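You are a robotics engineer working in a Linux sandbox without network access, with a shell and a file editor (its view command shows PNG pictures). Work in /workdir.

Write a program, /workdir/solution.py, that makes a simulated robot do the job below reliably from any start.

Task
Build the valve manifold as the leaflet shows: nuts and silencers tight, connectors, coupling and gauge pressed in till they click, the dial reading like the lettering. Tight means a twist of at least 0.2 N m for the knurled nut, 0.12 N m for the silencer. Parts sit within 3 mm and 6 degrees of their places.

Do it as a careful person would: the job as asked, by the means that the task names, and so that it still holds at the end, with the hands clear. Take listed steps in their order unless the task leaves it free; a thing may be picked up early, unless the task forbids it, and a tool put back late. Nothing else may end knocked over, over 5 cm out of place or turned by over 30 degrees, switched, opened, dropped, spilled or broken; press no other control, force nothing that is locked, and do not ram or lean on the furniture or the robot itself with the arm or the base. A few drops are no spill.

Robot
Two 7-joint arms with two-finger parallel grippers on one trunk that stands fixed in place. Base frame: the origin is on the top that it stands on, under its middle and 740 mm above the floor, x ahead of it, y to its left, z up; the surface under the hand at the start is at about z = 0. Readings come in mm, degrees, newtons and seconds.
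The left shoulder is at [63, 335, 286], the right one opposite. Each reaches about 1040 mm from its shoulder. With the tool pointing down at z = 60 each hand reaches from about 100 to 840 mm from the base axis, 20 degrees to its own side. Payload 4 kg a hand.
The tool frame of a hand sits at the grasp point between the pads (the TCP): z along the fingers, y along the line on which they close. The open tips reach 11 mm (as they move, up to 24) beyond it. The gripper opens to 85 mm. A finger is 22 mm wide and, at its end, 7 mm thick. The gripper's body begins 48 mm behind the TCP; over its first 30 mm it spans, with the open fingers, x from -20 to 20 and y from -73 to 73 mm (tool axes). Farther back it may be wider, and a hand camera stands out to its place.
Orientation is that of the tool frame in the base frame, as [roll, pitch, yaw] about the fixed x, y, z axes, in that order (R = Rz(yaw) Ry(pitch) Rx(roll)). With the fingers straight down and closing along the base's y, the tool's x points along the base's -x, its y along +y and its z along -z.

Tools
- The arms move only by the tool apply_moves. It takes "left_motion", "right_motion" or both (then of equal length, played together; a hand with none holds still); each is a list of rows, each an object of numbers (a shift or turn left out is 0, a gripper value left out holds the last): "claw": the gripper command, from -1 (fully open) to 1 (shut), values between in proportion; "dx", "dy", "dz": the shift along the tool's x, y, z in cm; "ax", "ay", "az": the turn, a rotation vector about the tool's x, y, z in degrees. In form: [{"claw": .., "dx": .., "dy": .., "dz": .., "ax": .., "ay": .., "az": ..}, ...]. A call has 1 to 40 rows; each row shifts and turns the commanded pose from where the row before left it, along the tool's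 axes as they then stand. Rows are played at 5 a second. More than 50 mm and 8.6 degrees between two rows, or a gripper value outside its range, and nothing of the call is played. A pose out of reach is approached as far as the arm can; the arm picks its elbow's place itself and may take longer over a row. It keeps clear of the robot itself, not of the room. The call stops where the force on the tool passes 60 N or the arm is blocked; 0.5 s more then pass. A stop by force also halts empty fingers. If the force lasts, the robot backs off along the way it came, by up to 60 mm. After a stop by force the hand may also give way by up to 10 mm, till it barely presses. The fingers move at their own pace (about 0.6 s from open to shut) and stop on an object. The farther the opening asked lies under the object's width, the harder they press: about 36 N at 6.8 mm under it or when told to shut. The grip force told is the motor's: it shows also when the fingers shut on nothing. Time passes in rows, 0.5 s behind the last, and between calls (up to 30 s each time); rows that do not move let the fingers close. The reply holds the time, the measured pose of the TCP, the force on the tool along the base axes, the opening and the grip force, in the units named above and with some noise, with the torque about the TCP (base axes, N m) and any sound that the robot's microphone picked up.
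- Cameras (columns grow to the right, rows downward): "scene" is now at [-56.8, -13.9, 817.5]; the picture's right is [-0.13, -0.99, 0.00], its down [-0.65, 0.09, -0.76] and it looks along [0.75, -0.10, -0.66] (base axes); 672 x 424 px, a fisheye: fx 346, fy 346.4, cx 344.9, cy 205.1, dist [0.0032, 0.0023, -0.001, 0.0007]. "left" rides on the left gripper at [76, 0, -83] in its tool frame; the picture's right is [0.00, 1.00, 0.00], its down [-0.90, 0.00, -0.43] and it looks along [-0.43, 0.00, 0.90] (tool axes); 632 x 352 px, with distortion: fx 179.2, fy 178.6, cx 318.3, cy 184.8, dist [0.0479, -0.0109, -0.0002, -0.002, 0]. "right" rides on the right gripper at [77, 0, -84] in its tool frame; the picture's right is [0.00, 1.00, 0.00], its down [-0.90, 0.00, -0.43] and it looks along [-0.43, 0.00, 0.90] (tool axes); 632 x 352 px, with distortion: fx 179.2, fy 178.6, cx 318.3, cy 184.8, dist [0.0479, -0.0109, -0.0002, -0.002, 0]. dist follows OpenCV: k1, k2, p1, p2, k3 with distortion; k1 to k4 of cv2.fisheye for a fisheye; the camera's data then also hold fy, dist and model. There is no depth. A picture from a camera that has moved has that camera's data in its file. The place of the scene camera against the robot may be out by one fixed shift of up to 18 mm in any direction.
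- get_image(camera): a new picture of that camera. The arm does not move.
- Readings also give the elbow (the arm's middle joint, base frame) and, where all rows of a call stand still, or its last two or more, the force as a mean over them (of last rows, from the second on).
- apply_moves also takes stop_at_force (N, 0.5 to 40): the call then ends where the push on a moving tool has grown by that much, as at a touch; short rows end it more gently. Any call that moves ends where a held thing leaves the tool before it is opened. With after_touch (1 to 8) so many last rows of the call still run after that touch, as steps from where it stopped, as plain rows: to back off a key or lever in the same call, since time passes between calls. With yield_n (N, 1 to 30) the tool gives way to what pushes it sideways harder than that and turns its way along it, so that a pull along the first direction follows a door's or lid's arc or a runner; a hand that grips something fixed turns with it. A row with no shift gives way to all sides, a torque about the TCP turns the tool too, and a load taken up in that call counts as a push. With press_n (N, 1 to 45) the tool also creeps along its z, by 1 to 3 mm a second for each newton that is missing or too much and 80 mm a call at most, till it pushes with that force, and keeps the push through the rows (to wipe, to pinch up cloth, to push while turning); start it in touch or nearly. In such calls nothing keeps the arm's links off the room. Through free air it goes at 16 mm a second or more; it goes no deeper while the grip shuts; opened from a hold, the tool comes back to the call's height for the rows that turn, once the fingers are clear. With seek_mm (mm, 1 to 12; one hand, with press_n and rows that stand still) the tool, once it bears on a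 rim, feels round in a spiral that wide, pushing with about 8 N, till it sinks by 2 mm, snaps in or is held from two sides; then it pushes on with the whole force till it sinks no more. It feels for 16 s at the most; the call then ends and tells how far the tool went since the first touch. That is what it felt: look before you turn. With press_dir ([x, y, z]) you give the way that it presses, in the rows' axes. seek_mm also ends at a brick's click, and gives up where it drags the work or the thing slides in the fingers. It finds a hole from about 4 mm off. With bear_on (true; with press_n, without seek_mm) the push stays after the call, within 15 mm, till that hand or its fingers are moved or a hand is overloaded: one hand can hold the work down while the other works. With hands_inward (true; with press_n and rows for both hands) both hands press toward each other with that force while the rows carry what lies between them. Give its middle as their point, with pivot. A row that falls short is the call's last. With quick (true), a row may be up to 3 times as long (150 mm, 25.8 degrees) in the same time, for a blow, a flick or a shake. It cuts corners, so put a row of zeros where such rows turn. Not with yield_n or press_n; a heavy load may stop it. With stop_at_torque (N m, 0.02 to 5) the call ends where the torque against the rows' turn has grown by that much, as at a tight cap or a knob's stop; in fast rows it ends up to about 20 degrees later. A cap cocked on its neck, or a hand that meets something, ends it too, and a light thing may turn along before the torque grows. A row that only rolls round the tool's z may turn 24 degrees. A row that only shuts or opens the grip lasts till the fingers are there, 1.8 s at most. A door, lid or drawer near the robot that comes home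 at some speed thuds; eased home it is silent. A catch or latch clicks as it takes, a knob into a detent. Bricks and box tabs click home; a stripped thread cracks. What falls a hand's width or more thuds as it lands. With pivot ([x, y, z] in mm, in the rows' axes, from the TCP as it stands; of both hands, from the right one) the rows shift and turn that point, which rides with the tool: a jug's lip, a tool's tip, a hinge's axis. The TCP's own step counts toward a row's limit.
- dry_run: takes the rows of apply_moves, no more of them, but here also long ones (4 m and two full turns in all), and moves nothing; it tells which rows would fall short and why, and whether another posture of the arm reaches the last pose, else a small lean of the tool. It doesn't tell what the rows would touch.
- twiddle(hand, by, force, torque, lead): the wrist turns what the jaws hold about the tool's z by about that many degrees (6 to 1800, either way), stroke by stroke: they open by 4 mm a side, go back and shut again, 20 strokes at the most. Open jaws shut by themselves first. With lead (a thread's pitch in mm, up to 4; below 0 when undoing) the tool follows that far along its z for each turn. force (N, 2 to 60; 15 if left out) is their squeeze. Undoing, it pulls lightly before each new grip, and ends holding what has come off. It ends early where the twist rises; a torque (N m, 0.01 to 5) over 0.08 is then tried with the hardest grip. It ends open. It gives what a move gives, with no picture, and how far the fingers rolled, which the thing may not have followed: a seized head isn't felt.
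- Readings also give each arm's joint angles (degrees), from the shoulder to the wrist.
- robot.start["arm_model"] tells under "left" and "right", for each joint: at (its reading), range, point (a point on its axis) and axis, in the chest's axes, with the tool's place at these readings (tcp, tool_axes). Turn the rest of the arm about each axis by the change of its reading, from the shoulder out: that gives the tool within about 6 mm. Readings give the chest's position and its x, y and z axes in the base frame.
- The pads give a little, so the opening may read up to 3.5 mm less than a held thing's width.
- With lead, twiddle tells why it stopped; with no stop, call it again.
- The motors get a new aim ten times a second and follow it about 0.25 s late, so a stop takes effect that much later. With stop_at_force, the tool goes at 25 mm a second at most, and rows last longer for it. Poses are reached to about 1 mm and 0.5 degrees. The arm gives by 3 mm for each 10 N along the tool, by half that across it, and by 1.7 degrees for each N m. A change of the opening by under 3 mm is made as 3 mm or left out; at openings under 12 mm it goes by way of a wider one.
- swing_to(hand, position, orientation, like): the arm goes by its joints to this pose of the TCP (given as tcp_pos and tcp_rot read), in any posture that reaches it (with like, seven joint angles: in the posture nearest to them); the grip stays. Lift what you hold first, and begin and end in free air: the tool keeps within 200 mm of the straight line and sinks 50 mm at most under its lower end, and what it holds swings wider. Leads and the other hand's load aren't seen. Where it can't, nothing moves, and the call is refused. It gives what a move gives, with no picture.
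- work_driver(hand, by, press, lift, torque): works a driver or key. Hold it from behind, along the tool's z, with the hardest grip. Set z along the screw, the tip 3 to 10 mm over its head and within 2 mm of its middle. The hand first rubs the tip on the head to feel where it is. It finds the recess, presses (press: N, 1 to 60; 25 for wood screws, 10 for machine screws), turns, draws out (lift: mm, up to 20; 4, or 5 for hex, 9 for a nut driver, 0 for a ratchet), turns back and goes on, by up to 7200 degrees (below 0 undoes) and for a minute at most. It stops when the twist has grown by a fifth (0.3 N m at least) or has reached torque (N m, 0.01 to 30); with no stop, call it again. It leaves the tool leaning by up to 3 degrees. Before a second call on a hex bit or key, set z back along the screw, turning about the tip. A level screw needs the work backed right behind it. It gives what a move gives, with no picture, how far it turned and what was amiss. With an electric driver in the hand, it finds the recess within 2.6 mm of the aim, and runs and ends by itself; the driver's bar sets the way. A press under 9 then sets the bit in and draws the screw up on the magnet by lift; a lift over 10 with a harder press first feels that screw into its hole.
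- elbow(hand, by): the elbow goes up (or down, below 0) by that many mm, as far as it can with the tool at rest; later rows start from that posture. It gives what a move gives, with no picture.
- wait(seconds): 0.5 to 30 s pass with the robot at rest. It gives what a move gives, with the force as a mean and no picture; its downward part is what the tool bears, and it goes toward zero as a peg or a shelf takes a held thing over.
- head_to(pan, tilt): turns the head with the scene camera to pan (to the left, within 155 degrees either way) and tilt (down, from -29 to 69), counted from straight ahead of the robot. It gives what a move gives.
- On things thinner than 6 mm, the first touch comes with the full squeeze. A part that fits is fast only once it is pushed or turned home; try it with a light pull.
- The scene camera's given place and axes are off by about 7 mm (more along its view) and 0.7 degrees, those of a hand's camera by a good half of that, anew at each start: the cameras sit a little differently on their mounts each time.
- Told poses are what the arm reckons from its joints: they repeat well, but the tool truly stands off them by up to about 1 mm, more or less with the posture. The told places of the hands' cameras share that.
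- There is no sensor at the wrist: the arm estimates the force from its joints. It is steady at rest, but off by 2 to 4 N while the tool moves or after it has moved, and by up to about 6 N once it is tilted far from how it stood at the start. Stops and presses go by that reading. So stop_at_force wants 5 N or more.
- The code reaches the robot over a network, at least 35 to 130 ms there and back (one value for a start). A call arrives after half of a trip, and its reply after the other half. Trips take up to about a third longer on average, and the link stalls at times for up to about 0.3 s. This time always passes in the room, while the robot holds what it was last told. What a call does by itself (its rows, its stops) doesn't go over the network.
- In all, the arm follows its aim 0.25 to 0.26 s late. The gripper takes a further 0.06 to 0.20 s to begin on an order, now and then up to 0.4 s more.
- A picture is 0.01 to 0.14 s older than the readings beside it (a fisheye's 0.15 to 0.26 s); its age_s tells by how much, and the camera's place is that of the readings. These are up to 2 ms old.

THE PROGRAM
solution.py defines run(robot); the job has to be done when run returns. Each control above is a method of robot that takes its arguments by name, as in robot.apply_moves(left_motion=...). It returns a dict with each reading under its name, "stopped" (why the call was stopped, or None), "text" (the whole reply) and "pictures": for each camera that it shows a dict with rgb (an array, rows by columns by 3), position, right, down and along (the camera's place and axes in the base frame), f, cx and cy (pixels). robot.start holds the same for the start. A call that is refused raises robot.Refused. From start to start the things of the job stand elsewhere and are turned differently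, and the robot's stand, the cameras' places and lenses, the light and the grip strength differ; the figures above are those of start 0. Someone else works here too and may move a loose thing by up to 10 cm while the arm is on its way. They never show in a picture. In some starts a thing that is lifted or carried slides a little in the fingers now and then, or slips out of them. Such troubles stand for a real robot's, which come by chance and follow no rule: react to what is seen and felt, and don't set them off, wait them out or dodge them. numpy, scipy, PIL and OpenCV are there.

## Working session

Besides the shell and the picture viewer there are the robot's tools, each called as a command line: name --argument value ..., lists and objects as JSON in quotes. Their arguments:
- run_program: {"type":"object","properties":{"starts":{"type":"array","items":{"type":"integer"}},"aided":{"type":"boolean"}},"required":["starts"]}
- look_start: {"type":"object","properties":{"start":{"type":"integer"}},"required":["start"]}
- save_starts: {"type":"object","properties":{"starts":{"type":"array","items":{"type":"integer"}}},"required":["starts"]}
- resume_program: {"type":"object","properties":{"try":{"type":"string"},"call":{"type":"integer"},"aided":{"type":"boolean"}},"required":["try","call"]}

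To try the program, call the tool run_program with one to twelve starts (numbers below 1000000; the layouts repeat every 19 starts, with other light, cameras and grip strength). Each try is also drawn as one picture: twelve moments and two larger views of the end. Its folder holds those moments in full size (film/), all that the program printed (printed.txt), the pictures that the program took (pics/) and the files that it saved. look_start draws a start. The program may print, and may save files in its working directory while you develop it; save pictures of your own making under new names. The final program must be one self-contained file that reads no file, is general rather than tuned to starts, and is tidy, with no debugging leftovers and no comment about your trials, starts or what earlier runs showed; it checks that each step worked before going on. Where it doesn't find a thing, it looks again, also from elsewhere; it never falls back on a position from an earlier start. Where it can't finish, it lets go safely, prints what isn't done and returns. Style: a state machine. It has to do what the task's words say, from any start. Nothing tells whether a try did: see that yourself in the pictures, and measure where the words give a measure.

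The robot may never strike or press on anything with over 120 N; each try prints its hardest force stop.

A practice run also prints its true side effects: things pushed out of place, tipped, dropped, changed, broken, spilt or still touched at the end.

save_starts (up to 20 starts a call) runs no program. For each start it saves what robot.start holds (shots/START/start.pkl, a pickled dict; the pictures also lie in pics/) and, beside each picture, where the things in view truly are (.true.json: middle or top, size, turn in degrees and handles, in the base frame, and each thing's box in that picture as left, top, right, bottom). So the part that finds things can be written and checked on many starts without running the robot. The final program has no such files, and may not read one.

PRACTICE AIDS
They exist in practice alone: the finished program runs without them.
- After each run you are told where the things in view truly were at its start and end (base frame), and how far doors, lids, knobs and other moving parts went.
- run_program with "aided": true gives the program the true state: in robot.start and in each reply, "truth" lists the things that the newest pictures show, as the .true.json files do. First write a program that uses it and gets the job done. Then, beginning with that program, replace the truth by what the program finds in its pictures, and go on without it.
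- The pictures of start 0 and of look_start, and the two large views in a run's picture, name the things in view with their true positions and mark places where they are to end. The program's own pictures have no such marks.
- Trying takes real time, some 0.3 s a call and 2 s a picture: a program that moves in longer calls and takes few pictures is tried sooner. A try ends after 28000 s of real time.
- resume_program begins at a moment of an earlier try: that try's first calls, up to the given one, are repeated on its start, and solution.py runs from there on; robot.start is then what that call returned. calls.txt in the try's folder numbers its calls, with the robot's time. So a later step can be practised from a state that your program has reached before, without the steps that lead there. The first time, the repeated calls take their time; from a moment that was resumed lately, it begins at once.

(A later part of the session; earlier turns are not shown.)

```bash
cd /workdir && cat build.sh && wc -l src/*.py && cat src/l_job.py
```

```text
#!/bin/sh
# usage: build.sh [time limit]  -> development build ; build.sh final -> the plain program
cd /workdir
cat src/[a-l]_*.py > solution.py
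[ "$1" = final ] || { echo "LIMIT = ${1:-9000}" >> solution.py; cat src/xdev.py >> solution.py; }
python -m pyflakes solution.py 2>/dev/null; python -c "import ast;ast.parse(open('solution.py').read())"; wc -l solution.py
   308 src/a_geometry.py
    60 src/b_models.py
   231 src/c_vision.py
   128 src/d_arms.py
    83 src/e_rig.py
   179 src/f_search.py
   119 src/g_kinds.py
   211 src/g_plan.py
   119 src/g_sight.py
   131 src/h_bench.py
   300 src/i_planner.py
   137 src/j_pilot.py
   208 src/k_scout.py
   464 src/l_job.py
   129 src/xdev.py
  2807 total


# ---------------------------------------------------------------------------
# The job: a state machine in which every state returns the next one
# ---------------------------------------------------------------------------

CLEAR_POSES = {'left': moved(down(20), (130, 540, 360)), 'right': moved(down(180), (270, -260, 360))}
EFFORT_PER_SEAT = 20


def roll_rows(degrees):
    count = math.ceil(abs(degrees) / STROKE_STEP)
    return [{'az': degrees / count} for _ in range(count)]


class Job:
    def __init__(self, robot):
        self.rig, self.bench = Rig(robot), Bench()
        self.pilot = Pilot(self.rig, self.bench)
        self.scout = Scout(self.pilot)
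        self.effort, self.attempts, self.views = collections.Counter(), 0, []
        self.kind = self.part = self.move = self.landing = None
        self.is_surveyed = self.is_checked = False

    def run(self):
        state = self.survey
        while state:
            try:
                state = state()
            except Exception as trouble:
                print(f'Setback in {state.__name__}: {trouble}')
                self.effort[self.kind] += 1
                state = None if state == self.finish else self.recover
        for kind in KINDS:
            if self.bench.open_seats(kind):
                print(f'Not done: {len(self.bench.open_seats(kind))} x {kind.name}')

    @property
    def arm(self):
        return self.pilot.arm

    def excess(self):
        """How far the effort spent on the present step has passed what it may take."""
        return self.effort[self.kind] - (EFFORT_PER_SEAT * len(self.kind.seats) if self.kind else 3)

    # Getting to know the bench

    def survey(self):
        """Takes the arms out of the picture and finds the fixtures with the head's camera."""
        rig, bench = self.rig, self.bench
        for arm, T in CLEAR_POSES.items():
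            rig.move(arm, moved(rig.aims[arm], (370 - rig.aims[arm][2, 3]) * UP))
            rig.swing(arm, T, joints_for(arm, T))
        bench.places = {}
        bench.parts = [Part(kind, pocket, pocket.local)
                       for kind in (SEALS, BODIES, COILS, NUTS) for pocket in kind.pockets]
        bench.seek_wall(self.scout.overview((LEAFLET, VALVE_TRAY, PLATE, FITTING_TRAY), 7. * self.effort[None]))
        return self.inspect

    def inspect(self):
        """Takes a closer look at the fixtures and finds the fittings."""
        bench, pilot = self.bench, self.pilot
        work = np.array([bench.places[fixture][:3, 3] for fixture in (PLATE, FITTING_TRAY)])
        views = self.scout.use(min(ARMS, key=lambda arm: np.linalg.norm(work - SHOULDERS[arm], axis=1).max()))
        self.scout.find_again(FITTING_TRAY)
        for corner in ((-70, -110, 0), (-70, 110, 0), (70, 110, 0), (70, -110, 0)):
            views += filter(None, [pilot.look_at(carry(bench.places[FITTING_TRAY], corner), 300)])
        either_way = [bench.places[FITTING_TRAY] @ turn(2, yaw) for yaw in (0, 180)]
        bench.seek_fixture(FITTING_TRAY, views[-4:], either_way, 12, 4)
        for fixture in (LEAFLET, VALVE_TRAY):
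            before = bench.places[fixture]
            if bench.seek_fixture(fixture, views, [before @ turn(2, a) for a in range(-6, 7, 3)], 60, 6) < FAIR_MATCH:
                bench.places[fixture] = before
            elif fixture is LEAFLET:
                bench.places[WALL] = bench.places[LEAFLET] @ inverse(before) @ bench.places[WALL]
        bench.adjust(views)
        self.scout.take_stock(views, bench.places[FITTING_TRAY][:3, 3], 260)
        pilot.margin, self.is_surveyed = WORK_MARGIN, True
        return self.choose

    def search(self):
        return self.choose if self.scout.search(self.kind, self.bench.open_seats(self.kind)) else self.finish

    def examine(self):
        self.scout.locate(self.part)
        return self.choose

    def look_again(self):
        """No move has been found: what is known of the plate, the parts and those in their way may be wrong."""
        self.effort[self.kind] += 5
        self.pilot.refused.clear()
        self.scout.find_again(PLATE)
        parts = [part for part in self.bench.parts if not part.is_home and (part.kind is self.kind or not part.place)]
        for part in sorted(parts, key=lambda part: part.kind is self.kind):
            self.scout.locate(part)
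        return self.choose

    # Deciding

    def choose(self):
        """Picks the leaflet's next step, a part for it and a move for that part."""
        bench = self.bench
        kind = next((kind for kind in KINDS if bench.open_seats(kind)), None)
        if kind is None:
            return self.finish if self.is_checked else self.check_all
        self.kind, self.move, self.attempts = kind, None, 0
        self.effort[kind] += 1
        if self.excess() > 0:
            return self.finish
        parts = [part for part in bench.parts if part.kind is kind and not part.is_home]
        if kind in bench.missing() and (bench.last_seen is not None or not parts):
            return self.search
        for part in [part for part in parts if not part.is_examined][:1]:
            self.part = part
            return self.examine
        seats, stages = bench.open_seats(kind), STAGES
        for part in [part for part in parts if part.place in seats][:1]:
            parts, seats = [part], [part.place]
            stages = [Planner.in_place] if kind.thread or kind.clicks else STAGES
        planners = {part: Planner(bench, self.pilot.spaces(part), kind, seats) for part in parts}
        for stage in itertools.takewhile(lambda _: not self.move, stages):
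            for part, planner in planners.items():
                source = part.place or Place(None, part.local), bench.pose(part)
                move = planner.best(stage, [source], self.move.cost if self.move else np.inf)
                if move:
                    self.part, self.move = part, move
        if not self.move:
            return self.search if kind in bench.missing() else self.look_again
        take = self.move.take
        bench.correct(self.part, moved(take.pose, (bench.pose(self.part) - take.pose)[2, 3] * UP)
                      if take is self.move.put else take.pose)
        self.head_for(self.move.put)
        return self.approach

    def head_for(self, put):
        self.move.put, self.landing = put, inverse(self.bench.pose(put.place)) @ put.pose

    def goal(self):
        """The tool's pose with the held part where it is to be let go."""
        return self.bench.pose(self.move.put.place) @ self.landing @ self.pilot.hold.tool

    def height(self):
        return (self.pilot.tool - self.goal())[2, 3]

    # Taking a part

    def approach(self):
        """Brings the open hand over the part, and makes sure of where that lies."""
        pilot, part, take = self.pilot, self.part, self.move.take
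        self.scout.use(self.move.arm)
        self.rig.grip(self.arm, take.opening)
        pilot.go(take.empty.top, take.empty.joints)
        self.views = []
        if self.sight_part():
            pilot.way_out = [take.empty.top]
            pilot.straight(self.bench.pose(part) @ inverse(take.pose) @ take.empty.bend)
            if self.sight_part():
                return self.grasp if take.opening else self.drag
            pilot.withdraw()
        return self.choose

    def sight_part(self):
        """Fits the part and its fixture anew; tells whether the planned grasp still suits."""
        bench, part, kind, take = self.bench, self.part, self.kind, self.move.take
        self.views.append(self.pilot.look())
        if part.base and not self.scout.track(part.base, self.views):
            self.pilot.withdraw()
            self.scout.find_again(part.base)
            return False
        T = bench.pose(part)
        spot = self.scout.spot(kind, T, self.views, part)
        if spot.views:
            sighting = spot.judge(T, on_level(2.5, 4) if part.place or kind.rests_at(T) else anyhow(1.2, 2))
            if not part.place and (sighting.match < .6 or gap(sighting.pose, T)[0] > 2.5):
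                sighting = spot.identify(sighting)
            elif part.place and not part.place.depth and sighting.match < .7:
                nudged = [spot.judge(T @ pose(5 * side), on_level(2.5, 4)) for side in SIDES[:4]]
                sighting = max([sighting] + [s for s in nudged if s.match > sighting.match + .1], key=lambda s: s.merit)
            if not sighting.is_sure:
                part.is_examined = False
                return False
            T = self.scout.right_way_up(part, sighting.pose, self.views[-1])
            if kind is GAUGES and self.move.put.place in kind.seats and take is not self.move.put:
                T = T @ turn(2, dial_turn(spot.views, [T] * len(spot.views)) or 0.)
            bench.correct(part, T)
        return np.linalg.norm((T - take.pose)[:2, 3]) < 3 and gap(T, take.pose)[1] < 6

    def grasp(self):
        pilot, part, take = self.pilot, self.part, self.move.take
        aim, direction = self.bench.pose(part) @ take.hold.tool, take.empty.direction
        goal = pilot.true_to(aim)
        pilot.straight(moved(goal, 40 * direction))
        pilot.way_out.insert(0, moved(goal, 45 * direction))
        short = pilot.feel(goal)
        if short > 3.5 and not self.rig.readings['stopped']:
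            pilot.refused.append((self.arm, take.tool))
            raise Setback(f'the arm does not get to the {self.kind.name}')
        if short < 3.5 and self.rig.readings['stopped']:
            pilot.straight(moved(pilot.tool, 2 * direction), settle=True)
        if short > 3.5 or abs(self.rig.grip(self.arm, 0) - take.hold.width) > 3:
            self.rig.grip(self.arm, take.opening)
            self.distrust(take.hold, 12)
            part.is_examined = False
            raise Setback(f'the fingers have missed the {self.kind.name}')
        x, _, z = offset(aim, pilot.tool)[:3]
        pilot.hold, self.rig.sounds = take.hold.at(take.hold.tool @ shift(x, 0, z)), ''
        self.bench.parts.remove(part)
        if take is self.move.put:
            return self.tighten if self.kind.thread else self.press
        return self.lift

    def distrust(self, failed, cost):
        for hold in holds_of(self.kind):
            hold.cost += cost * (hold.width == failed.width and abs(hold.lean - failed.lean) < 8)

    def lift(self):
        pilot, take = self.pilot, self.move.take
        pilot.way_out = [moved(pilot.tool, (take.loaded.bend - take.tool)[:3, 3]), take.loaded.top]
        pilot.straight(pilot.way_out[0], 5., stop_at_force=20)
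        pilot.withdraw()
        return self.carry

    def drag(self):
        pilot, part, take, put = self.pilot, self.part, self.move.take, self.move.put
        pilot.way_out.insert(0, pilot.tool)
        pilot.feel(moved(self.bench.pose(part) @ take.hold.tool, -4 * take.empty.direction), 5.)
        self.rig.aims[self.arm] = pilot.tool
        pilot.press(self.rig.rows_to(self.arm, moved(pilot.tool, (put.tool - take.tool)[:3, 3]), 3.), 7.)
        pilot.way_out = [put.empty.bend, put.empty.top]
        self.bench.correct(part, blend(take.pose, put.pose, .7))
        part.is_examined = False
        pilot.withdraw()
        return self.choose

    # Putting it down

    def carry(self):
        put = self.move.put
        self.pilot.go(put.loaded.top, put.loaded.joints)
        self.views = []
        return self.insert if self.sight_goal() else self.rethink

    def sight_goal(self):
        """Fits the held part and the fixture anew; tells whether the planned stance still suits.

        A part that can't be made out against what is behind it is taken to sit as it last did, after a second look.
        """
        pilot, put = self.pilot, self.move.put
        self.views.append(pilot.look())
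        held = self.scout.measure_hold(self.views[-1], self.move.take)
        if self.has_slipped():
            raise Setback(f'the {self.kind.name} has slipped out')
        if held is None and len(self.views) == 1 and self.attempts < 2:
            return False
        tool = self.views[-1].tools[self.arm]
        held = inverse(pilot.hold.tool) if held is None else held
        held = inverse(tool) @ self.scout.right_way_up(self.part, tool @ held, self.views[-1])
        if self.kind is GAUGES and put.place in GAUGES.seats:
            skew = dial_turn(self.views, [view.tools[self.arm] @ held for view in self.views])
            if skew is None:
                return False
            held = held @ turn(2, skew)
        pilot.hold = pilot.hold.at(inverse(held))
        if put.place.base and not self.scout.track(put.place.base, self.views):
            pilot.withdraw()
            self.scout.find_again(put.place.base)
            return False
        distance, angle = gap(self.goal(), put.tool)
        return distance < 3.5 and angle < 5

    def has_slipped(self):
        return self.rig.width(self.arm) < self.pilot.hold.width / 2

    def rethink(self):
        """Finds a stance for the part as it is held now; after some attempts, no longer at a seat."""
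        self.attempts += 1
        self.effort[self.kind] += .5
        seats = [seat for seat in self.kind.seats if self.bench.is_free(seat)]
        seats *= self.move.put.place in self.kind.seats and self.attempts < 5
        planner = Planner(self.bench, {self.arm: self.pilot.space(self.arm)}, self.kind, seats)
        put = planner.place_for(self.arm, self.pilot.hold, self.attempts < 7)
        if put is None or self.attempts > 9:
            return self.let_go
        self.head_for(put)
        return self.carry

    def insert(self):
        """Lines the part up over its place and lowers it until it touches."""
        pilot, put, kind = self.pilot, self.move.put, self.kind
        direction, on_seat = put.loaded.direction, put.place in kind.seats
        over = (put.place.depth + 7 if put.place.depth else 30) * direction
        pilot.way_out = [put.loaded.top]
        pilot.straight(moved(self.goal(), over), 10.)
        if not self.sight_goal():
            pilot.withdraw()
            return self.rethink
        goal = pilot.true_to(self.goal())
        pilot.straight(moved(goal, over - 2 * direction))
        pilot.way_out.insert(0, moved(goal, over))
        pilot.feel(moved(goal, -2 * direction))
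        if self.has_slipped():
            raise Setback(f'the {kind.name} has slipped out')
        if on_seat and kind.clicks:
            return self.press
        highest = kind.thread.height + 2.5 if on_seat and kind.thread else 4.
        if put.place.depth and self.height() > highest:
            pilot.press([STILL] * 3, 10., seek_mm=4)
            if self.height() > highest:
                return self.back_off
        self.part.is_examined = self.height() < highest + 1.5
        is_straight = put.hold.is_straight and pilot.hold.is_straight
        return self.tighten if on_seat and kind.thread and is_straight else self.release

    def back_off(self):
        """The part hasn't gone in; if it won't come out either, it stays."""
        self.attempts += 1
        self.rig.move(self.arm, moved(self.pilot.tool, 1.5 * UP), settle=True)
        clear = moved(self.pilot.tool, (self.move.put.place.depth + 7) * UP)
        if not self.rig.move(self.arm, clear, 3., stop_at_force=12):
            self.pilot.feel(self.goal())
            self.part.is_fast = self.kind.clicks
            return self.release
        self.pilot.way_out = [self.move.put.loaded.top]
        self.pilot.withdraw()
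        return self.rethink

    def press(self):
        """Feels for the hole if need be, and presses the part in until it clicks."""
        if self.height() > 3.5:
            self.pilot.press([STILL] * 3, 28., seek_mm=4)
        for force in (30., 40.):
            if not self.has_clicked() and self.height() < 4:
                self.pilot.press([STILL] * 5, force)
        self.part.is_fast = self.has_clicked()
        return self.release if self.part.is_fast else self.back_off

    def has_clicked(self):
        return any(word in self.rig.sounds for word in ('snap', 'click'))

    def tighten(self):
        """Runs the part down in long strokes, then turns it until the twist has risen to the torque."""
        rig, arm, thread, part = self.rig, self.arm, self.kind.thread, self.part
        (low, high), width, start = self.move.put.arc, self.pilot.hold.width, rig.aims[self.arm]
        height, full = self.height(), 360 * thread.height / thread.lead
        part.turned = max(part.turned, full - 360 * (height + .7) / thread.lead)
        roll, turned, part.is_fast = 0., 0., False
        while not part.is_fast and turned < full + 720:
            if part.turned < full - 400:
                by = min(high - roll, full - 380 - part.turned)
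                reply = rig.play(arm, [{'claw': claw(width - 3)}] + roll_rows(by) + [STILL])
                rig.aims[arm] = rig.aims[arm] @ turn(2, by)
                if reply['stopped'] or abs(rig.width(arm) - width) > 3.5:
                    break
                rig.grip(arm, width + 8)
            else:
                by = min(high - roll, 90.)
                reply = rig.call('twiddle', hand=arm, by=by, force=15, lead=thread.lead, torque=thread.torque)
                rig.aims[arm], part.is_fast = self.pilot.tool, 'rose to the torque' in (reply['stopped'] or '')
                if reply['stopped']:
                    break
            turned, part.turned = turned + by, part.turned + by
            lower = start @ shift(z=min(thread.lead * turned / 360, max(height - .5, 0.))) @ turn(2, roll + by)
            rig.play(arm, rig.rows_to(arm, lower, 5.) + roll_rows(low - roll - by))
            rig.aims[arm], roll = lower @ turn(2, low - roll - by), low
        return self.release

    def release(self):
        pilot, part, put = self.pilot, self.part, self.move.put
        self.rig.grip(self.arm, put.opening)
        self.bench.add(part, self.bench.pose(put.place) @ pose(R=self.landing[:3, :3]), put.place.base and put.place)
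        pilot.hold, pilot.way_out = None, [put.empty.top]
        pilot.straight(moved(pilot.tool, 45 * put.empty.direction), 10.)
        self.views = [pilot.look()]
        pilot.withdraw()
        part.seatings += put.place in self.kind.seats
        return self.verify if part.place else self.choose

    def verify(self):
        """Sees whether the part stands right in its place; if in doubt, from two more sides."""
        bench, part, kind = self.bench, self.part, self.kind
        is_done = part.place in kind.seats and (part.is_fast or not (kind.thread or kind.clicks))
        for attempt in range(2):
            if attempt:
                self.views = self.pilot.look_round([carry(bench.pose(part), kind.shape.middle)] * 2, 200)
            self.scout.track(part.base, self.views)
            sighting = self.scout.standing(kind, part.place, bench.pose(part), self.views, part)
            is_right = sighting and (not is_done or (sighting.pose - bench.pose(part))[2, 3] < 2.5)
            if is_right:
                break
        if not sighting:
            bench.lose(part)
        elif is_done and (is_right or part.seatings > 2):
            if not is_right:
                print(f'In doubt: a {kind.name} does not look right after {part.seatings} attempts')
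            if kind is GAUGES:
                self.read_dial(sighting.pose)
            part.is_home = True
            self.pilot.refused.clear()
        else:
            bench.correct(part, sighting.pose)
        return self.choose

    def read_dial(self, T):
        """A gauge that has clicked in can't be turned any more; a crooked dial can only be reported."""
        upright = pose(T[:3, 3], self.bench.pose(self.part.place)[:3, :3])
        skew = dial_turn(self.views, [upright] * len(self.views))
        if skew is not None and abs(skew) > 6:
            print(f'Not done: the dial is turned by {skew:.0f} degrees')

    # Troubles, and the end

    def recover(self):
        """Gets the hand into free air again."""
        pilot = self.pilot
        self.rig.aims[self.arm] = pilot.tool
        if pilot.hold and self.has_slipped():
            pilot.hold, self.bench.last_seen = None, pilot.tool[:3, 3]
            self.distrust(self.move.take.hold, 3)
        if self.excess() > 6:
            return self.finish
        pilot.withdraw()
        if not self.is_surveyed:
            return self.survey if self.excess() <= 0 else self.finish
        return self.rethink if pilot.hold else self.choose

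    def let_go(self):
        """Lowers a part for which there is no stance onto the table, as it is held."""
        pilot = self.pilot
        planner = Planner(self.bench, {self.arm: pilot.space(self.arm)}, self.kind, [])
        for spot, roll in itertools.product(planner.open_spots(self.arm), ROLLS):
            over = pose(spot + pilot.tool[2, 3] * UP, (roll @ pilot.tool)[:3, :3])
            joints = pilot.space(self.arm).postures([over, moved(over, (45 - over[2, 3]) * UP)], 0.)
            if joints:
                pilot.go(over, joints[0])
                break
        pilot.way_out = [pilot.tool]
        pilot.feel(moved(pilot.tool, -pilot.tool[2, 3] * UP))
        self.rig.grip(self.arm, pilot.hold.width + 14)
        pilot.hold, self.bench.last_seen = None, pilot.tool[:3, 3]
        pilot.withdraw()
        return self.choose

    def check_all(self):
        """A last look at the whole manifold; a part that is no longer in its place is looked at closely."""
        self.is_checked = True
        bench = self.bench
        views = self.pilot.look_round([carry(bench.places[PLATE], (x, 0, 60)) for x in (-60, 60, 0)], 230)
        if views and self.scout.track(PLATE, views):
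            for part in [part for part in bench.parts if part.kind.thread or part.kind.clicks]:
                if not self.scout.standing(part.kind, part.place, bench.pose(part), views, part):
                    self.kind, self.part, self.views, part.is_home = part.kind, part, views, False
                    self.verify()
        return self.choose

    def finish(self):
        if self.pilot.hold:
            self.let_go()
        self.pilot.withdraw()
        for arm in (self.arm, other(self.arm)):
            self.pilot.park(arm)


def run(robot):
    Job(robot).run()
```

```bash
cd /workdir && cat src/k_scout.py src/e_rig.py src/xdev.py
```

```text
# ---------------------------------------------------------------------------
# Keeping the bench up to date
# ---------------------------------------------------------------------------

HEAD_POSES = ((-40, 62), (5, 65), (45, 58))
HOLD_PLAY = vec(1, 0, .4)


class Scout:
    def __init__(self, pilot):
        self.pilot, self.rig, self.bench, self.calibrated = pilot, pilot.rig, pilot.bench, set()

    def overview(self, fixtures, pan=0.):
        """Finds fixtures anywhere on the table with the head's camera."""
        views, poses = [], [flat_pose(400, 100, yaw) for yaw in range(-180, 180, 6)]
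        for turned_by, tilted_by in HEAD_POSES:
            self.rig.call('head_to', pan=turned_by + pan, tilt=tilted_by)
            self.rig.call('wait', seconds=.5)
            views.append(self.rig.look('scene'))
        for fixture in fixtures:
            if self.bench.seek_fixture(fixture, views, poses, (450, 750), 10) < .3:
                raise Setback(f'the {NAMES[fixture]} is not in sight')
        return views

    def use(self, arm):
        """Makes an arm the acting one; gives the views that its camera's calibration has taken."""
        if arm != self.pilot.arm or not self.calibrated:
            self.pilot.park(other(arm))
            self.pilot.arm = arm
        return [] if arm in self.calibrated else self.calibrate()

    def look_round(self, point, distance, obliquity):
        """Two views of a point; the other arm takes them if it is nearer and the acting one can't."""
        nearest = min(ARMS, key=lambda arm: np.linalg.norm(point - SHOULDERS[arm]))
        for arm in dict.fromkeys((self.pilot.arm, nearest)):
            self.use(arm)
            self.rig.grip(arm, FULL_OPENING)
            views = self.pilot.look_round([point] * 2, distance, obliquity)
            if len(views) == 2:
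                break
        return views

    def calibrate(self):
        pilot, bench, views = self.pilot, self.bench, []
        self.rig.grip(pilot.arm, FULL_OPENING)
        for x, distance, obliquity in ((0, 300, 10), (-70, 240, 30), (70, 240, 10), (0, 240, 30),
                                       (40, 270, 20), (-40, 270, 5)):
            target = carry(bench.places[PLATE], (x, 0, PLATE_TOP))
            views += filter(None, [pilot.look_at(target, distance, views, obliquity)])
            if len(views) == 1:
                yaws = [a + b for a in (0, 180) for b in range(-9, 10, 3)]
                bench.seek_fixture(PLATE, views, [bench.places[PLATE] @ turn(2, yaw) for yaw in yaws], 110, 5)
            good = bench.calibrate(views) if len(views) >= 4 else []
            if len(good) >= 4 or len(good) == 3 and len(views) > 4:
                if self.calibrated:
                    bench.adjust(good)
                self.calibrated.add(pilot.arm)
                return good
        self.rig.mounts[pilot.arm] = HERE
        raise Setback('the pictures of the plate disagree')

    def track(self, fixture, views):
        """Fits a fixture anew; if it fits badly, it is sought all about its old place."""
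        bench, before = self.bench, self.bench.places[fixture]
        match, near = bench.refit(fixture, views), bench.places[fixture]
        if match < GOOD_MATCH or gap(before, near)[0] > 3:
            poses = [before @ turn(2, yaw) for yaw in range(-35, 36, 5)]
            bench.seek_fixture(fixture, views[-1:], poses, 120, 5)
            wide = bench.refit(fixture, views[-1:])
            if wide < match + .03:
                bench.places[fixture] = near
            match = max(match, wide)
        if match < FAIR_MATCH:
            bench.places[fixture] = before
        return match >= FAIR_MATCH

    def find_again(self, fixture):
        """Looks for a fixture from farther off, and then over the whole table."""
        for attempt in range(2):
            views = self.pilot.look_round([self.bench.places[fixture][:3, 3]], 330, 10)
            if views and self.track(fixture, views):
                return
            if not attempt:
                self.pilot.park(self.pilot.arm)
                self.overview([fixture])
        raise Setback(f'the {NAMES[fixture]} is not in sight')

    def spot(self, kind, T, views, *but):
        return Spot(kind, carry(T, kind.shape.middle), views, self.bench.bodies(*but))

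    def standing(self, kind, place, T, views, *but):
        """The best sighting of a part on a place's stud or in its hole, at any height; None if it isn't there."""
        spot = self.spot(kind, T, views, *but)
        heights = np.arange(0, min(place.depth, 16) + 1, 4) if place in kind.seats else [0]
        sightings = [spot.judge(moved(T, height * UP), (.7, .7, 1.5, 1, 1, 2)) for height in heights if spot.views]
        sightings = [(s.score - .04 * height, s) for s, height in zip(sightings, heights) if s.is_sure]
        return max(sightings, key=lambda pair: pair[0])[1] if sightings else None

    def right_way_up(self, part, T, view):
        """The pose, or its decoy once the views of the part's pins speak for that on the whole."""
        if part.kind.decoy is None:
            return T
        poses = T, T @ part.kind.decoy
        faith = part.faith + pins_lead(view, part.kind.shape, poses, self.bench.bodies(part))
        part.faith = abs(faith)
        return T if faith >= 0 else poses[1]

    def take_stock(self, views, centre, half, seats=()):
        """Adds the missing parts that the views show: in pockets, on some seats, or lying about the centre."""
        bench = self.bench
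        for kind in bench.missing():
            for place in kind.pockets + [seat for seat in seats if seat in kind.seats]:
                if kind in bench.missing() and bench.is_free(place):
                    sighting = self.standing(kind, place, bench.pose(place), views)
                    if sighting:
                        bench.add(Part(kind, place), sighting.pose, place)
        for least_match, level in itertools.product((.6, 0.), (0., (TRAY_TOP + PLATE_TOP) / 2)):
            self.find_loose(views, vec(*centre[:2], level), half, least_match)

    def find_loose(self, views, centre, half, least_match):
        bench, found = self.bench, []
        backdrops = [Backdrop(view, bench.bodies()) for view in views if bench.missing()]
        for kind in dict.fromkeys(bench.missing()):
            poses = [moved(T, centre) for poses in kind.ways_to_lie(45) for T in poses]
            for T in best_places(backdrops, kind.shape, poses, half, 4, bench.missing().count(kind) + 2):
                spot = self.spot(kind, T, views)
                found += [(spot.identify(), kind)] if spot.views else []
        taken = []
        for sighting, kind in sorted(found, key=lambda pair: -pair[0].merit - 2 * pair[0].match):
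            middle = carry(sighting.pose, kind.shape.middle)
            if (sighting.is_sure and sighting.merit > .3 and sighting.match > least_match and kind in bench.missing()
                    and all(np.linalg.norm(middle - point) > 22 for point in taken)):
                taken.append(middle)
                bench.add(Part(kind), sighting.pose)

    def locate(self, part):
        """A close look at a loose part from two sides."""
        bench, middle = self.bench, carry(self.bench.pose(part), part.kind.shape.middle)
        views = self.look_round(middle, 220, 25)
        if not views:
            raise Setback(f'there is no view of the {part.kind.name}')
        for fixture in WORK:
            if fixture.distance(carry(inverse(bench.places[fixture]), middle[None]))[0] < 60:
                self.track(fixture, views)
        bench.lose(part)
        known = len(bench.parts)
        self.take_stock(views, middle, 36, [part.place])
        for found in bench.parts[known:]:
            if found.kind is part.kind:
                found.is_examined, bench.last_seen = True, None
                for view in views:
                    bench.correct(found, self.right_way_up(found, bench.pose(found), view))

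    def search(self, kind, seats):
        """Looks where a part was last seen, at the fixtures, and then all over the table, until one is found."""
        bench, count = self.bench, self.bench.missing().count(kind)
        first = bench.places[kind.pockets[0].base][:3, 3] if bench.last_seen is None else bench.last_seen * (1, 1, 0)
        grid = [vec(x, y, 0) for x in (60, 260, 460, 660) for y in range(-700, 800, 200)]
        grid = [point for point in grid if carry(inverse(bench.places[WALL]), point)[1] < -40]
        targets = [first] + sorted([bench.places[f][:3, 3] for f in WORK] + grid,
                                   key=lambda point: np.linalg.norm(point - first))
        for target in targets:
            views = self.look_round(target, 280, 15)
            for fixture in WORK if views else []:
                if np.linalg.norm(bench.places[fixture][:3, 3] - target) < 220:
                    self.track(fixture, views)
            if views:
                self.take_stock(views, target, 170, seats)
            if bench.missing().count(kind) < count:
                bench.last_seen = None
                return True
        return False

    def measure_hold(self, view, take):
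        """The held part's pose in the tool frame as a view shows it; None if it can't be made out.

        A picture tells little about shifts along the line of sight, so only a clear gain counts as a slide.
        A part slides downward; only one that lay loose may also sit deeper in the hand than planned.
        """
        hold, arm = self.pilot.hold, self.pilot.arm
        shape, held, tool = hold.shape, inverse(hold.tool), view.tools[arm]
        across = unit(np.cross(BACK, carry(held, shape.middle) - CAMERA))
        give = HOLD_PLAY * across / (HOLD_PLAY @ across ** 2)
        pivot = shift(z=tip_reach(hold.width) - 6)
        backdrop = Backdrop(view, self.bench.bodies(), carry(tool @ held, 60 * CUBE))
        size = max(support([backdrop], shape, tool @ held)[1], 100.)

        def fitted(slide, swing, sigma):
            T = moved(pivot @ turn(1, swing) @ inverse(pivot) @ held, slide)
            fit, = refine([Fit(shape, T, sigma, arm)], [view], (), (4, 3, 2, 2, 1.5, 1.5))
            error = (carry(fit.pose, shape.middle) - carry(T, shape.middle)) * (1, 0, 1)
            doubt = .15 * slide.any() + .004 * np.linalg.norm(slide) + .025 * (error @ across) ** 2 + .1 * bool(swing)
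            merit = fit.match + .25 * support([backdrop], shape, fit.in_room(view))[0] / size - doubt
            return merit, fit.match, moved(fit.pose, (error @ across) * give - error)

        falls = [unit(-T[2, :3] * (1, 0, 1)) for T in (tool, take.tool)]
        falls = falls[:1 + (angle_between(*falls) > 20)]
        lengths = [mm for mm in (-6, -3, 2.5, 5, 8, 11, 14, 17) if mm > 0 or take.place.base is None]
        slides = [0 * UP] + [mm * fall for fall in falls for mm in lengths]
        fits = [fitted(slide, 0, (1.5, 1.2, 1.5, 1.5, 1.5, .4)) for slide in slides]
        if max(match for _, match, _ in fits) < .55:
            fits += [fitted(mm * falls[0], swing, (2, 1.2, 2, 1.5, 5, .4))
                     for mm in (0, 5, 11) for swing in (-30, -14, 14, 30)]
        merit, match, T = max(fits, key=lambda fit: fit[0])
        view.load = [(shape, tool @ (T if merit > .3 else held))]
        return T if merit > .3 else None


# ---------------------------------------------------------------------------
# The link to the robot
# ---------------------------------------------------------------------------

STILL = {'dz': 0.}


def claw(width):
    return float(np.clip(1 - 2 * width / FULL_OPENING, -1, 1))


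def row(delta):
    """A row of apply_moves from a shift in millimetres and a rotation vector."""
    return dict(zip(('dx', 'dy', 'dz', 'ax', 'ay', 'az'), map(float, np.r_[delta[:3] / 10, delta[3:]])))


class Rig:
    """Keeps the newest readings and the commanded tool poses."""

    def __init__(self, robot):
        self.robot, self.readings, self.sounds = robot, dict(robot.start), ''
        self.mounts = {camera: np.eye(4) for camera in ARMS + ('scene',)}
        self.aims = {arm: self.tool(arm) for arm in ARMS}

    def call(self, control, **arguments):
        reply = getattr(self.robot, control)(**arguments)
        self.readings.update(reply)
        self.sounds += str(reply.get('heard') or '')
        return reply

    def tool(self, arm):
        angles = self.readings[arm + '_tcp_rot']
        return pose(self.readings[arm + '_tcp_pos'], Rotation.from_euler('xyz', angles, degrees=True).as_matrix())

    def joints(self, arm):
        return np.array(self.readings[arm + '_joint angles'], float)

    def width(self, arm):
        return float(self.readings[arm + '_gripper_width'])

    def limbs(self, arm, fingers=True):
        """Balls that hold an arm with its hand."""
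        hand = hand_balls(self.tool(arm), self.width(arm) if fingers else None)
        return np.r_[link_balls(arm, self.joints(arm)), hand]

    def look(self, camera):
        picture = self.call('get_image', camera=camera)['pictures'][camera]
        limbs = [link_balls(arm, self.joints(arm)) if arm == camera else self.limbs(arm, False) for arm in ARMS]
        return View(camera, picture, self.mounts, {arm: self.tool(arm) for arm in ARMS},
                    {arm: self.width(arm) for arm in ARMS}, np.concatenate(limbs))

    def play(self, arm, rows, **guards):
        return self.call('apply_moves', **{arm + '_motion': rows}, **guards)

    def rows_to(self, arm, goal, step):
        start = self.aims[arm]
        distance, angle = gap(start, goal)
        count = max(math.ceil(distance / step), math.ceil(angle / 8), 1)
        stations = [blend(start, goal, k / count) for k in range(count + 1)]
        return [row(offset(a, b)) for a, b in zip(stations, stations[1:])]

    def move(self, arm, goal, step=45., settle=False, **guards):
        """A straight move; tells whether it ran to its end."""
        rows = self.rows_to(arm, goal, step) + [STILL] * settle
        for first in range(0, len(rows), 40):
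            if self.play(arm, rows[first:first + 40], **guards)['stopped']:
                self.aims[arm] = self.tool(arm)
                return False
        self.aims[arm] = goal
        return True

    def swing(self, arm, goal, joints):
        angles = Rotation.from_matrix(goal[:3, :3]).as_euler('xyz', degrees=True)
        reply = self.call('swing_to', hand=arm, position=goal[:3, 3].tolist(), orientation=angles.tolist(),
                          like=joints.tolist())
        self.aims[arm] = self.tool(arm) if reply['stopped'] else goal
        return not reply['stopped']

    def grip(self, arm, width):
        self.play(arm, [{'claw': claw(width)}])
        return self.width(arm)


import pickle, time, traceback, inspect as _inspect
np.set_printoptions(precision=1, suppress=True, linewidth=200)
SHOTS, EXTRA, _log, JOB = [], {}, [], []
_print = print
def log(*a):
    if not _log: _log.append(open('log.txt', 'w'))
    _log[0].write(' '.join(map(str, a)) + '\n'); _log[0].flush()
def print(*a):
    log('!!', *a); _print(f"t{JOB[0].rig.readings['time']:.0f}", *a)
def heading(T): return math.degrees(math.atan2(T[1, 0], T[0, 0]))
def desc(T): return f"p{np.round(T[:3,3],1)} yaw{heading(T):.1f} tilt{angle_between(T[:3,2],UP):.1f}"
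def _pack(b):
    names = {**NAMES, WALL: 'wall'}
    def pl(p):
        return None if p.place is None else ('seat', p.kind.seats.index(p.place)) if p.place in p.kind.seats else ('pocket', p.kind.pockets.index(p.place))
    return dict(places={names[f]: T for f, T in b.places.items()}, parts=[(KINDS.index(p.kind), pl(p), p.local, p.is_home) for p in b.parts])
_look = Rig.look
def _kept_look(rig, camera):
    v = _look(rig, camera); j = JOB[0]
    d = {k: x for k, x in rig.readings.items() if k not in ('pictures', 'arm_model', 'text')}
    pic = dict(rig.readings['pictures'][camera]); pic['png'] = cv2.imencode('.png', pic.pop('rgb'))[1]
    h = j.pilot.hold
    d.update(cam=camera, tag=STATE[0], pic=pic, bench=_pack(j.bench), kind=j.kind and KINDS.index(j.kind), hold=h and (h.tool, h.width), mounts=dict(rig.mounts))
    SHOTS.append(d); v.number = len(SHOTS) - 1
    log(f'    look #{v.number} {camera}')
    return v
Rig.look = _kept_look
CALLS, STATE = [0], ['']
_call = Rig.call
def _logged_call(rig, control, **kw):
    CALLS[0] += 1
    try: r = _call(rig, control, **kw)
    except rig.robot.Refused as e:
        log('    REFUSED', control, str(e)[:200]); raise
    arm = kw.get('hand') or ('left' if 'left_motion' in kw else 'right')
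    if r.get('stopped') or r.get('heard') or 'press_n' in kw or control == 'twiddle':
        ex = {k: x for k, x in r.items() if k not in rig.robot.start and k not in ('heard', 'stopped', 'text', 'pictures')}
        log(f"    c{CALLS[0]} {control} {({k: x for k, x in kw.items() if not k.endswith('motion') and k not in ('hand', 'press_dir', 'like', 'position', 'orientation')})} z{r[arm + '_tcp_pos'][2]} F{r[arm + '_wrist_force']} w{r[arm + '_gripper_width']} stop:{str(r.get('stopped'))[:70]} heard:{r.get('heard')} ")
    return r
Rig.call = _logged_call
def dst(s):
    t = s.tool
    return f"lean{angle_between(t[:3,2],-UP):.0f}{'^' if t[2,0]>0 else 'v'} sl{math.degrees(math.asin(abs(t[2,1]))):.0f} op{s.opening-s.hold.width:.0f} arc{s.arc} at{s.pose[:3,3].round()}"
def _state(name):
    f = getattr(Job, name)
    @functools.wraps(f)
    def g(self):
        STATE[0] = name; t = time.process_time()
        log(f"[{self.rig.readings['time']:.0f}s c{CALLS[0]}] {name} {self.kind.name if self.kind else ''} {self.arm}")
        if self.rig.readings['time'] > LIMIT and name == 'choose': return self.finish
        try: r = f(self)
        except (Setback, self.rig.robot.Refused): raise
        except Exception:
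            log(traceback.format_exc()); _print('BUG', traceback.format_exc()[-300:]); raise
        if name == 'choose' and r == self.approach:
            m = self.move; p = m.put.place
            log(f"  PLAN {m.arm} c{m.cost:.0f} w{m.take.hold.width:.0f} {'seat' if p in self.kind.seats else 'pocket' if p in self.kind.pockets else 'table'} | {dst(m.take)} | {dst(m.put)} cpu{time.process_time() - t:.0f}")
        if name == 'inspect':
            for f_, T in self.bench.places.items(): log('  ', NAMES.get(f_, 'wall'), desc(T))
            for p in self.bench.parts[12:]: log('  ', p.kind.name, 'pocket' if p.place else 'loose', desc(self.bench.pose(p)))
            log('   missing', [k.name for k in self.bench.missing()])
        if name == 'verify': log('  ->', 'lost' if self.part not in self.bench.parts else 'HOME' if self.part.is_home else 'standing')
        return r
    setattr(Job, name, g)
for _n in 'survey inspect examine search look_again choose approach grasp lift drag carry rethink insert back_off press tighten release verify recover let_go check_all finish'.split(): _state(_n)
def _after(cls, name, fn):
    f = getattr(cls, name)
    @functools.wraps(f)
    def g(self, *a, **k):
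        before = fn(self, a, None, None); r = f(self, *a, **k); fn(self, a, r, [before]); return r
    setattr(cls, name, g)
def _true(pilot, held):
    if held is None: return ''
    T = pilot.tool @ held; m = carry(T, pilot.hold.shape.middle)
    c = [(np.linalg.norm(np.array(t['centre']) - m), n, t) for n, t in enumerate(pilot.rig.readings.get('truth') or []) if 'centre' in t]
    if not c or min(c)[0] > 22: return ''
    t = min(c)[2]
    return f"TRUE{np.array(t['centre']) - m} tilt {t['tilt']}/{tilt(T):.0f}"
def _fix(name):
    def fn(b, a, r, before):
        if before is None: return b.places.get(a[0])
        d = offset(before[0], b.places[a[0]]) if before[0] is not None else np.zeros(6)
        if len(a) < 3 or len(a[2]) > 1: log(f'    {name} {NAMES[a[0]][-5:]} m{r:.2f} d{d[[0, 1, 5]]}')
    return fn
_after(Bench, 'refit', _fix('refit')); _after(Bench, 'seek_fixture', _fix('seek'))
_after(Bench, 'calibrate', lambda b, a, r, before: before and log(f'    calibrate n{len(r)}', offset(HERE, a[0][0].mounts[a[0][0].camera])))
_after(Bench, 'adjust', lambda b, a, r, before: before and log('    adjust', offset(HERE, a[0][0].mounts[a[0][0].camera])))
_after(Bench, 'add', lambda b, a, r, before: before and log('    add', a[0].kind.name, desc(a[1]), 'placed' if a[0].place else 'loose'))
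_after(Scout, 'measure_hold', lambda s, a, r, before: before and log('    hold', None if r is None else np.r_[(r - inverse(s.pilot.hold.tool))[:3, 3], rotvec(r[:3, :3] @ s.pilot.hold.tool[:3, :3])], _true(s.pilot, r)))
_after(Scout, 'standing', lambda s, a, r, before: before and STATE[0] in ('verify', 'check_all') and log('    standing', a[0].name, r and f'c{r.colour:.1f} m{r.match:.2f} {offset(a[2], r.pose)}'))
_after(Spot, 'judge', lambda s, a, r, before: before and _inspect.stack()[2].function == 'sight_part' and log(f'    part c{r.colour:.1f} m{r.match:.2f} {offset(a[0], r.pose)}'))
_after(Spot, 'identify', lambda s, a, r, before: before and r.merit > 0 and log(f'    identify {s.kind.name} c{r.colour:.1f} m{r.match:.2f} M{r.merit:.2f} {desc(r.pose)}'))
_after(Pilot, 'feel', lambda s, a, r, before: before and log(f'    feel short{r:.1f} miss{(s.tool - a[0])[:2, 3]}', f'h{JOB[0].height():.1f}' if s.hold else ''))
_after(Pilot, 'press', lambda s, a, r, before: before and s.hold and log(f'    pressed h{JOB[0].height():.1f} off{(s.tool - JOB[0].goal())[:2, 3]}'))
_after(Rig, 'grip', lambda s, a, r, before: before and a[1] == 0 and log(f'    grip {r}'))
_after(Scout, 'right_way_up', lambda s, a, r, before: before and a[0].kind.decoy is not None and log(f'    faith{a[0].faith:.0f}' + ' FLIP' * (r is not a[1])))
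_needle = dial_turn
def dial_turn(views, poses):
    r = _needle(views, poses); log('    needle', r); return r
DROPPED, DICE = collections.Counter(), np.random.default_rng()
_carry = Job.carry
@functools.wraps(_carry)
def _dropping(self):
    if globals().get('DROPS') and self.attempts == 0 and DROPPED[self.kind] < 1 and DICE.random() < DROPS * (2.5 if len(self.kind.seats) == 1 else 1):
        DROPPED[self.kind] += 1; p = self.pilot; share = DICE.choice([0, 0, .15, .3, .8])
        stations = p.route(self.arm, self.move.put.loaded.joints)
        if share and stations:
            q = self.rig.joints(self.arm) * (1 - share) + stations[0] * share; p.swing(self.arm, forward(self.arm, q)[2], q)
        self.rig.grip(self.arm, p.hold.width + 12); self.rig.grip(self.arm, 0)
        raise Setback(f'INJECTED drop of {self.kind.name} at {p.tool[:3, 3]}')
    return _carry(self)
Job.carry = _dropping
def run(robot):
    JOB.append(Job(robot))
    if 'RESUME' in globals():
        d = pickle.loads(RESUME); j = JOB[0]; inv = {v: k for k, v in NAMES.items()}; inv['wall'] = WALL
        j.bench.places = {inv[k]: T for k, T in d['bench']['places'].items()}
        for k, pl, local, home in d['bench']['parts']:
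            p = Part(KINDS[k], pl and (KINDS[k].seats if pl[0] == 'seat' else KINDS[k].pockets)[pl[1]], local); p.is_home = p.is_fast = home; p.is_examined = True; j.bench.parts.append(p)
        j.rig.mounts.update(d['mounts']); j.pilot.arm = d['cam']; j.scout.calibrated = {a for a in ARMS if not np.allclose(d['mounts'][a], HERE)}
        j.pilot.margin, j.is_surveyed = 18., True; j.survey = j.choose
        if 'HACK' in globals(): HACK(j)
    try: JOB[0].run()
    except Exception:
        log(traceback.format_exc()); _print(traceback.format_exc()[-900:])
    finally:
        pickle.dump(SHOTS, open('shots.pkl', 'wb')); log('END', JOB[0].rig.readings['time'])
```

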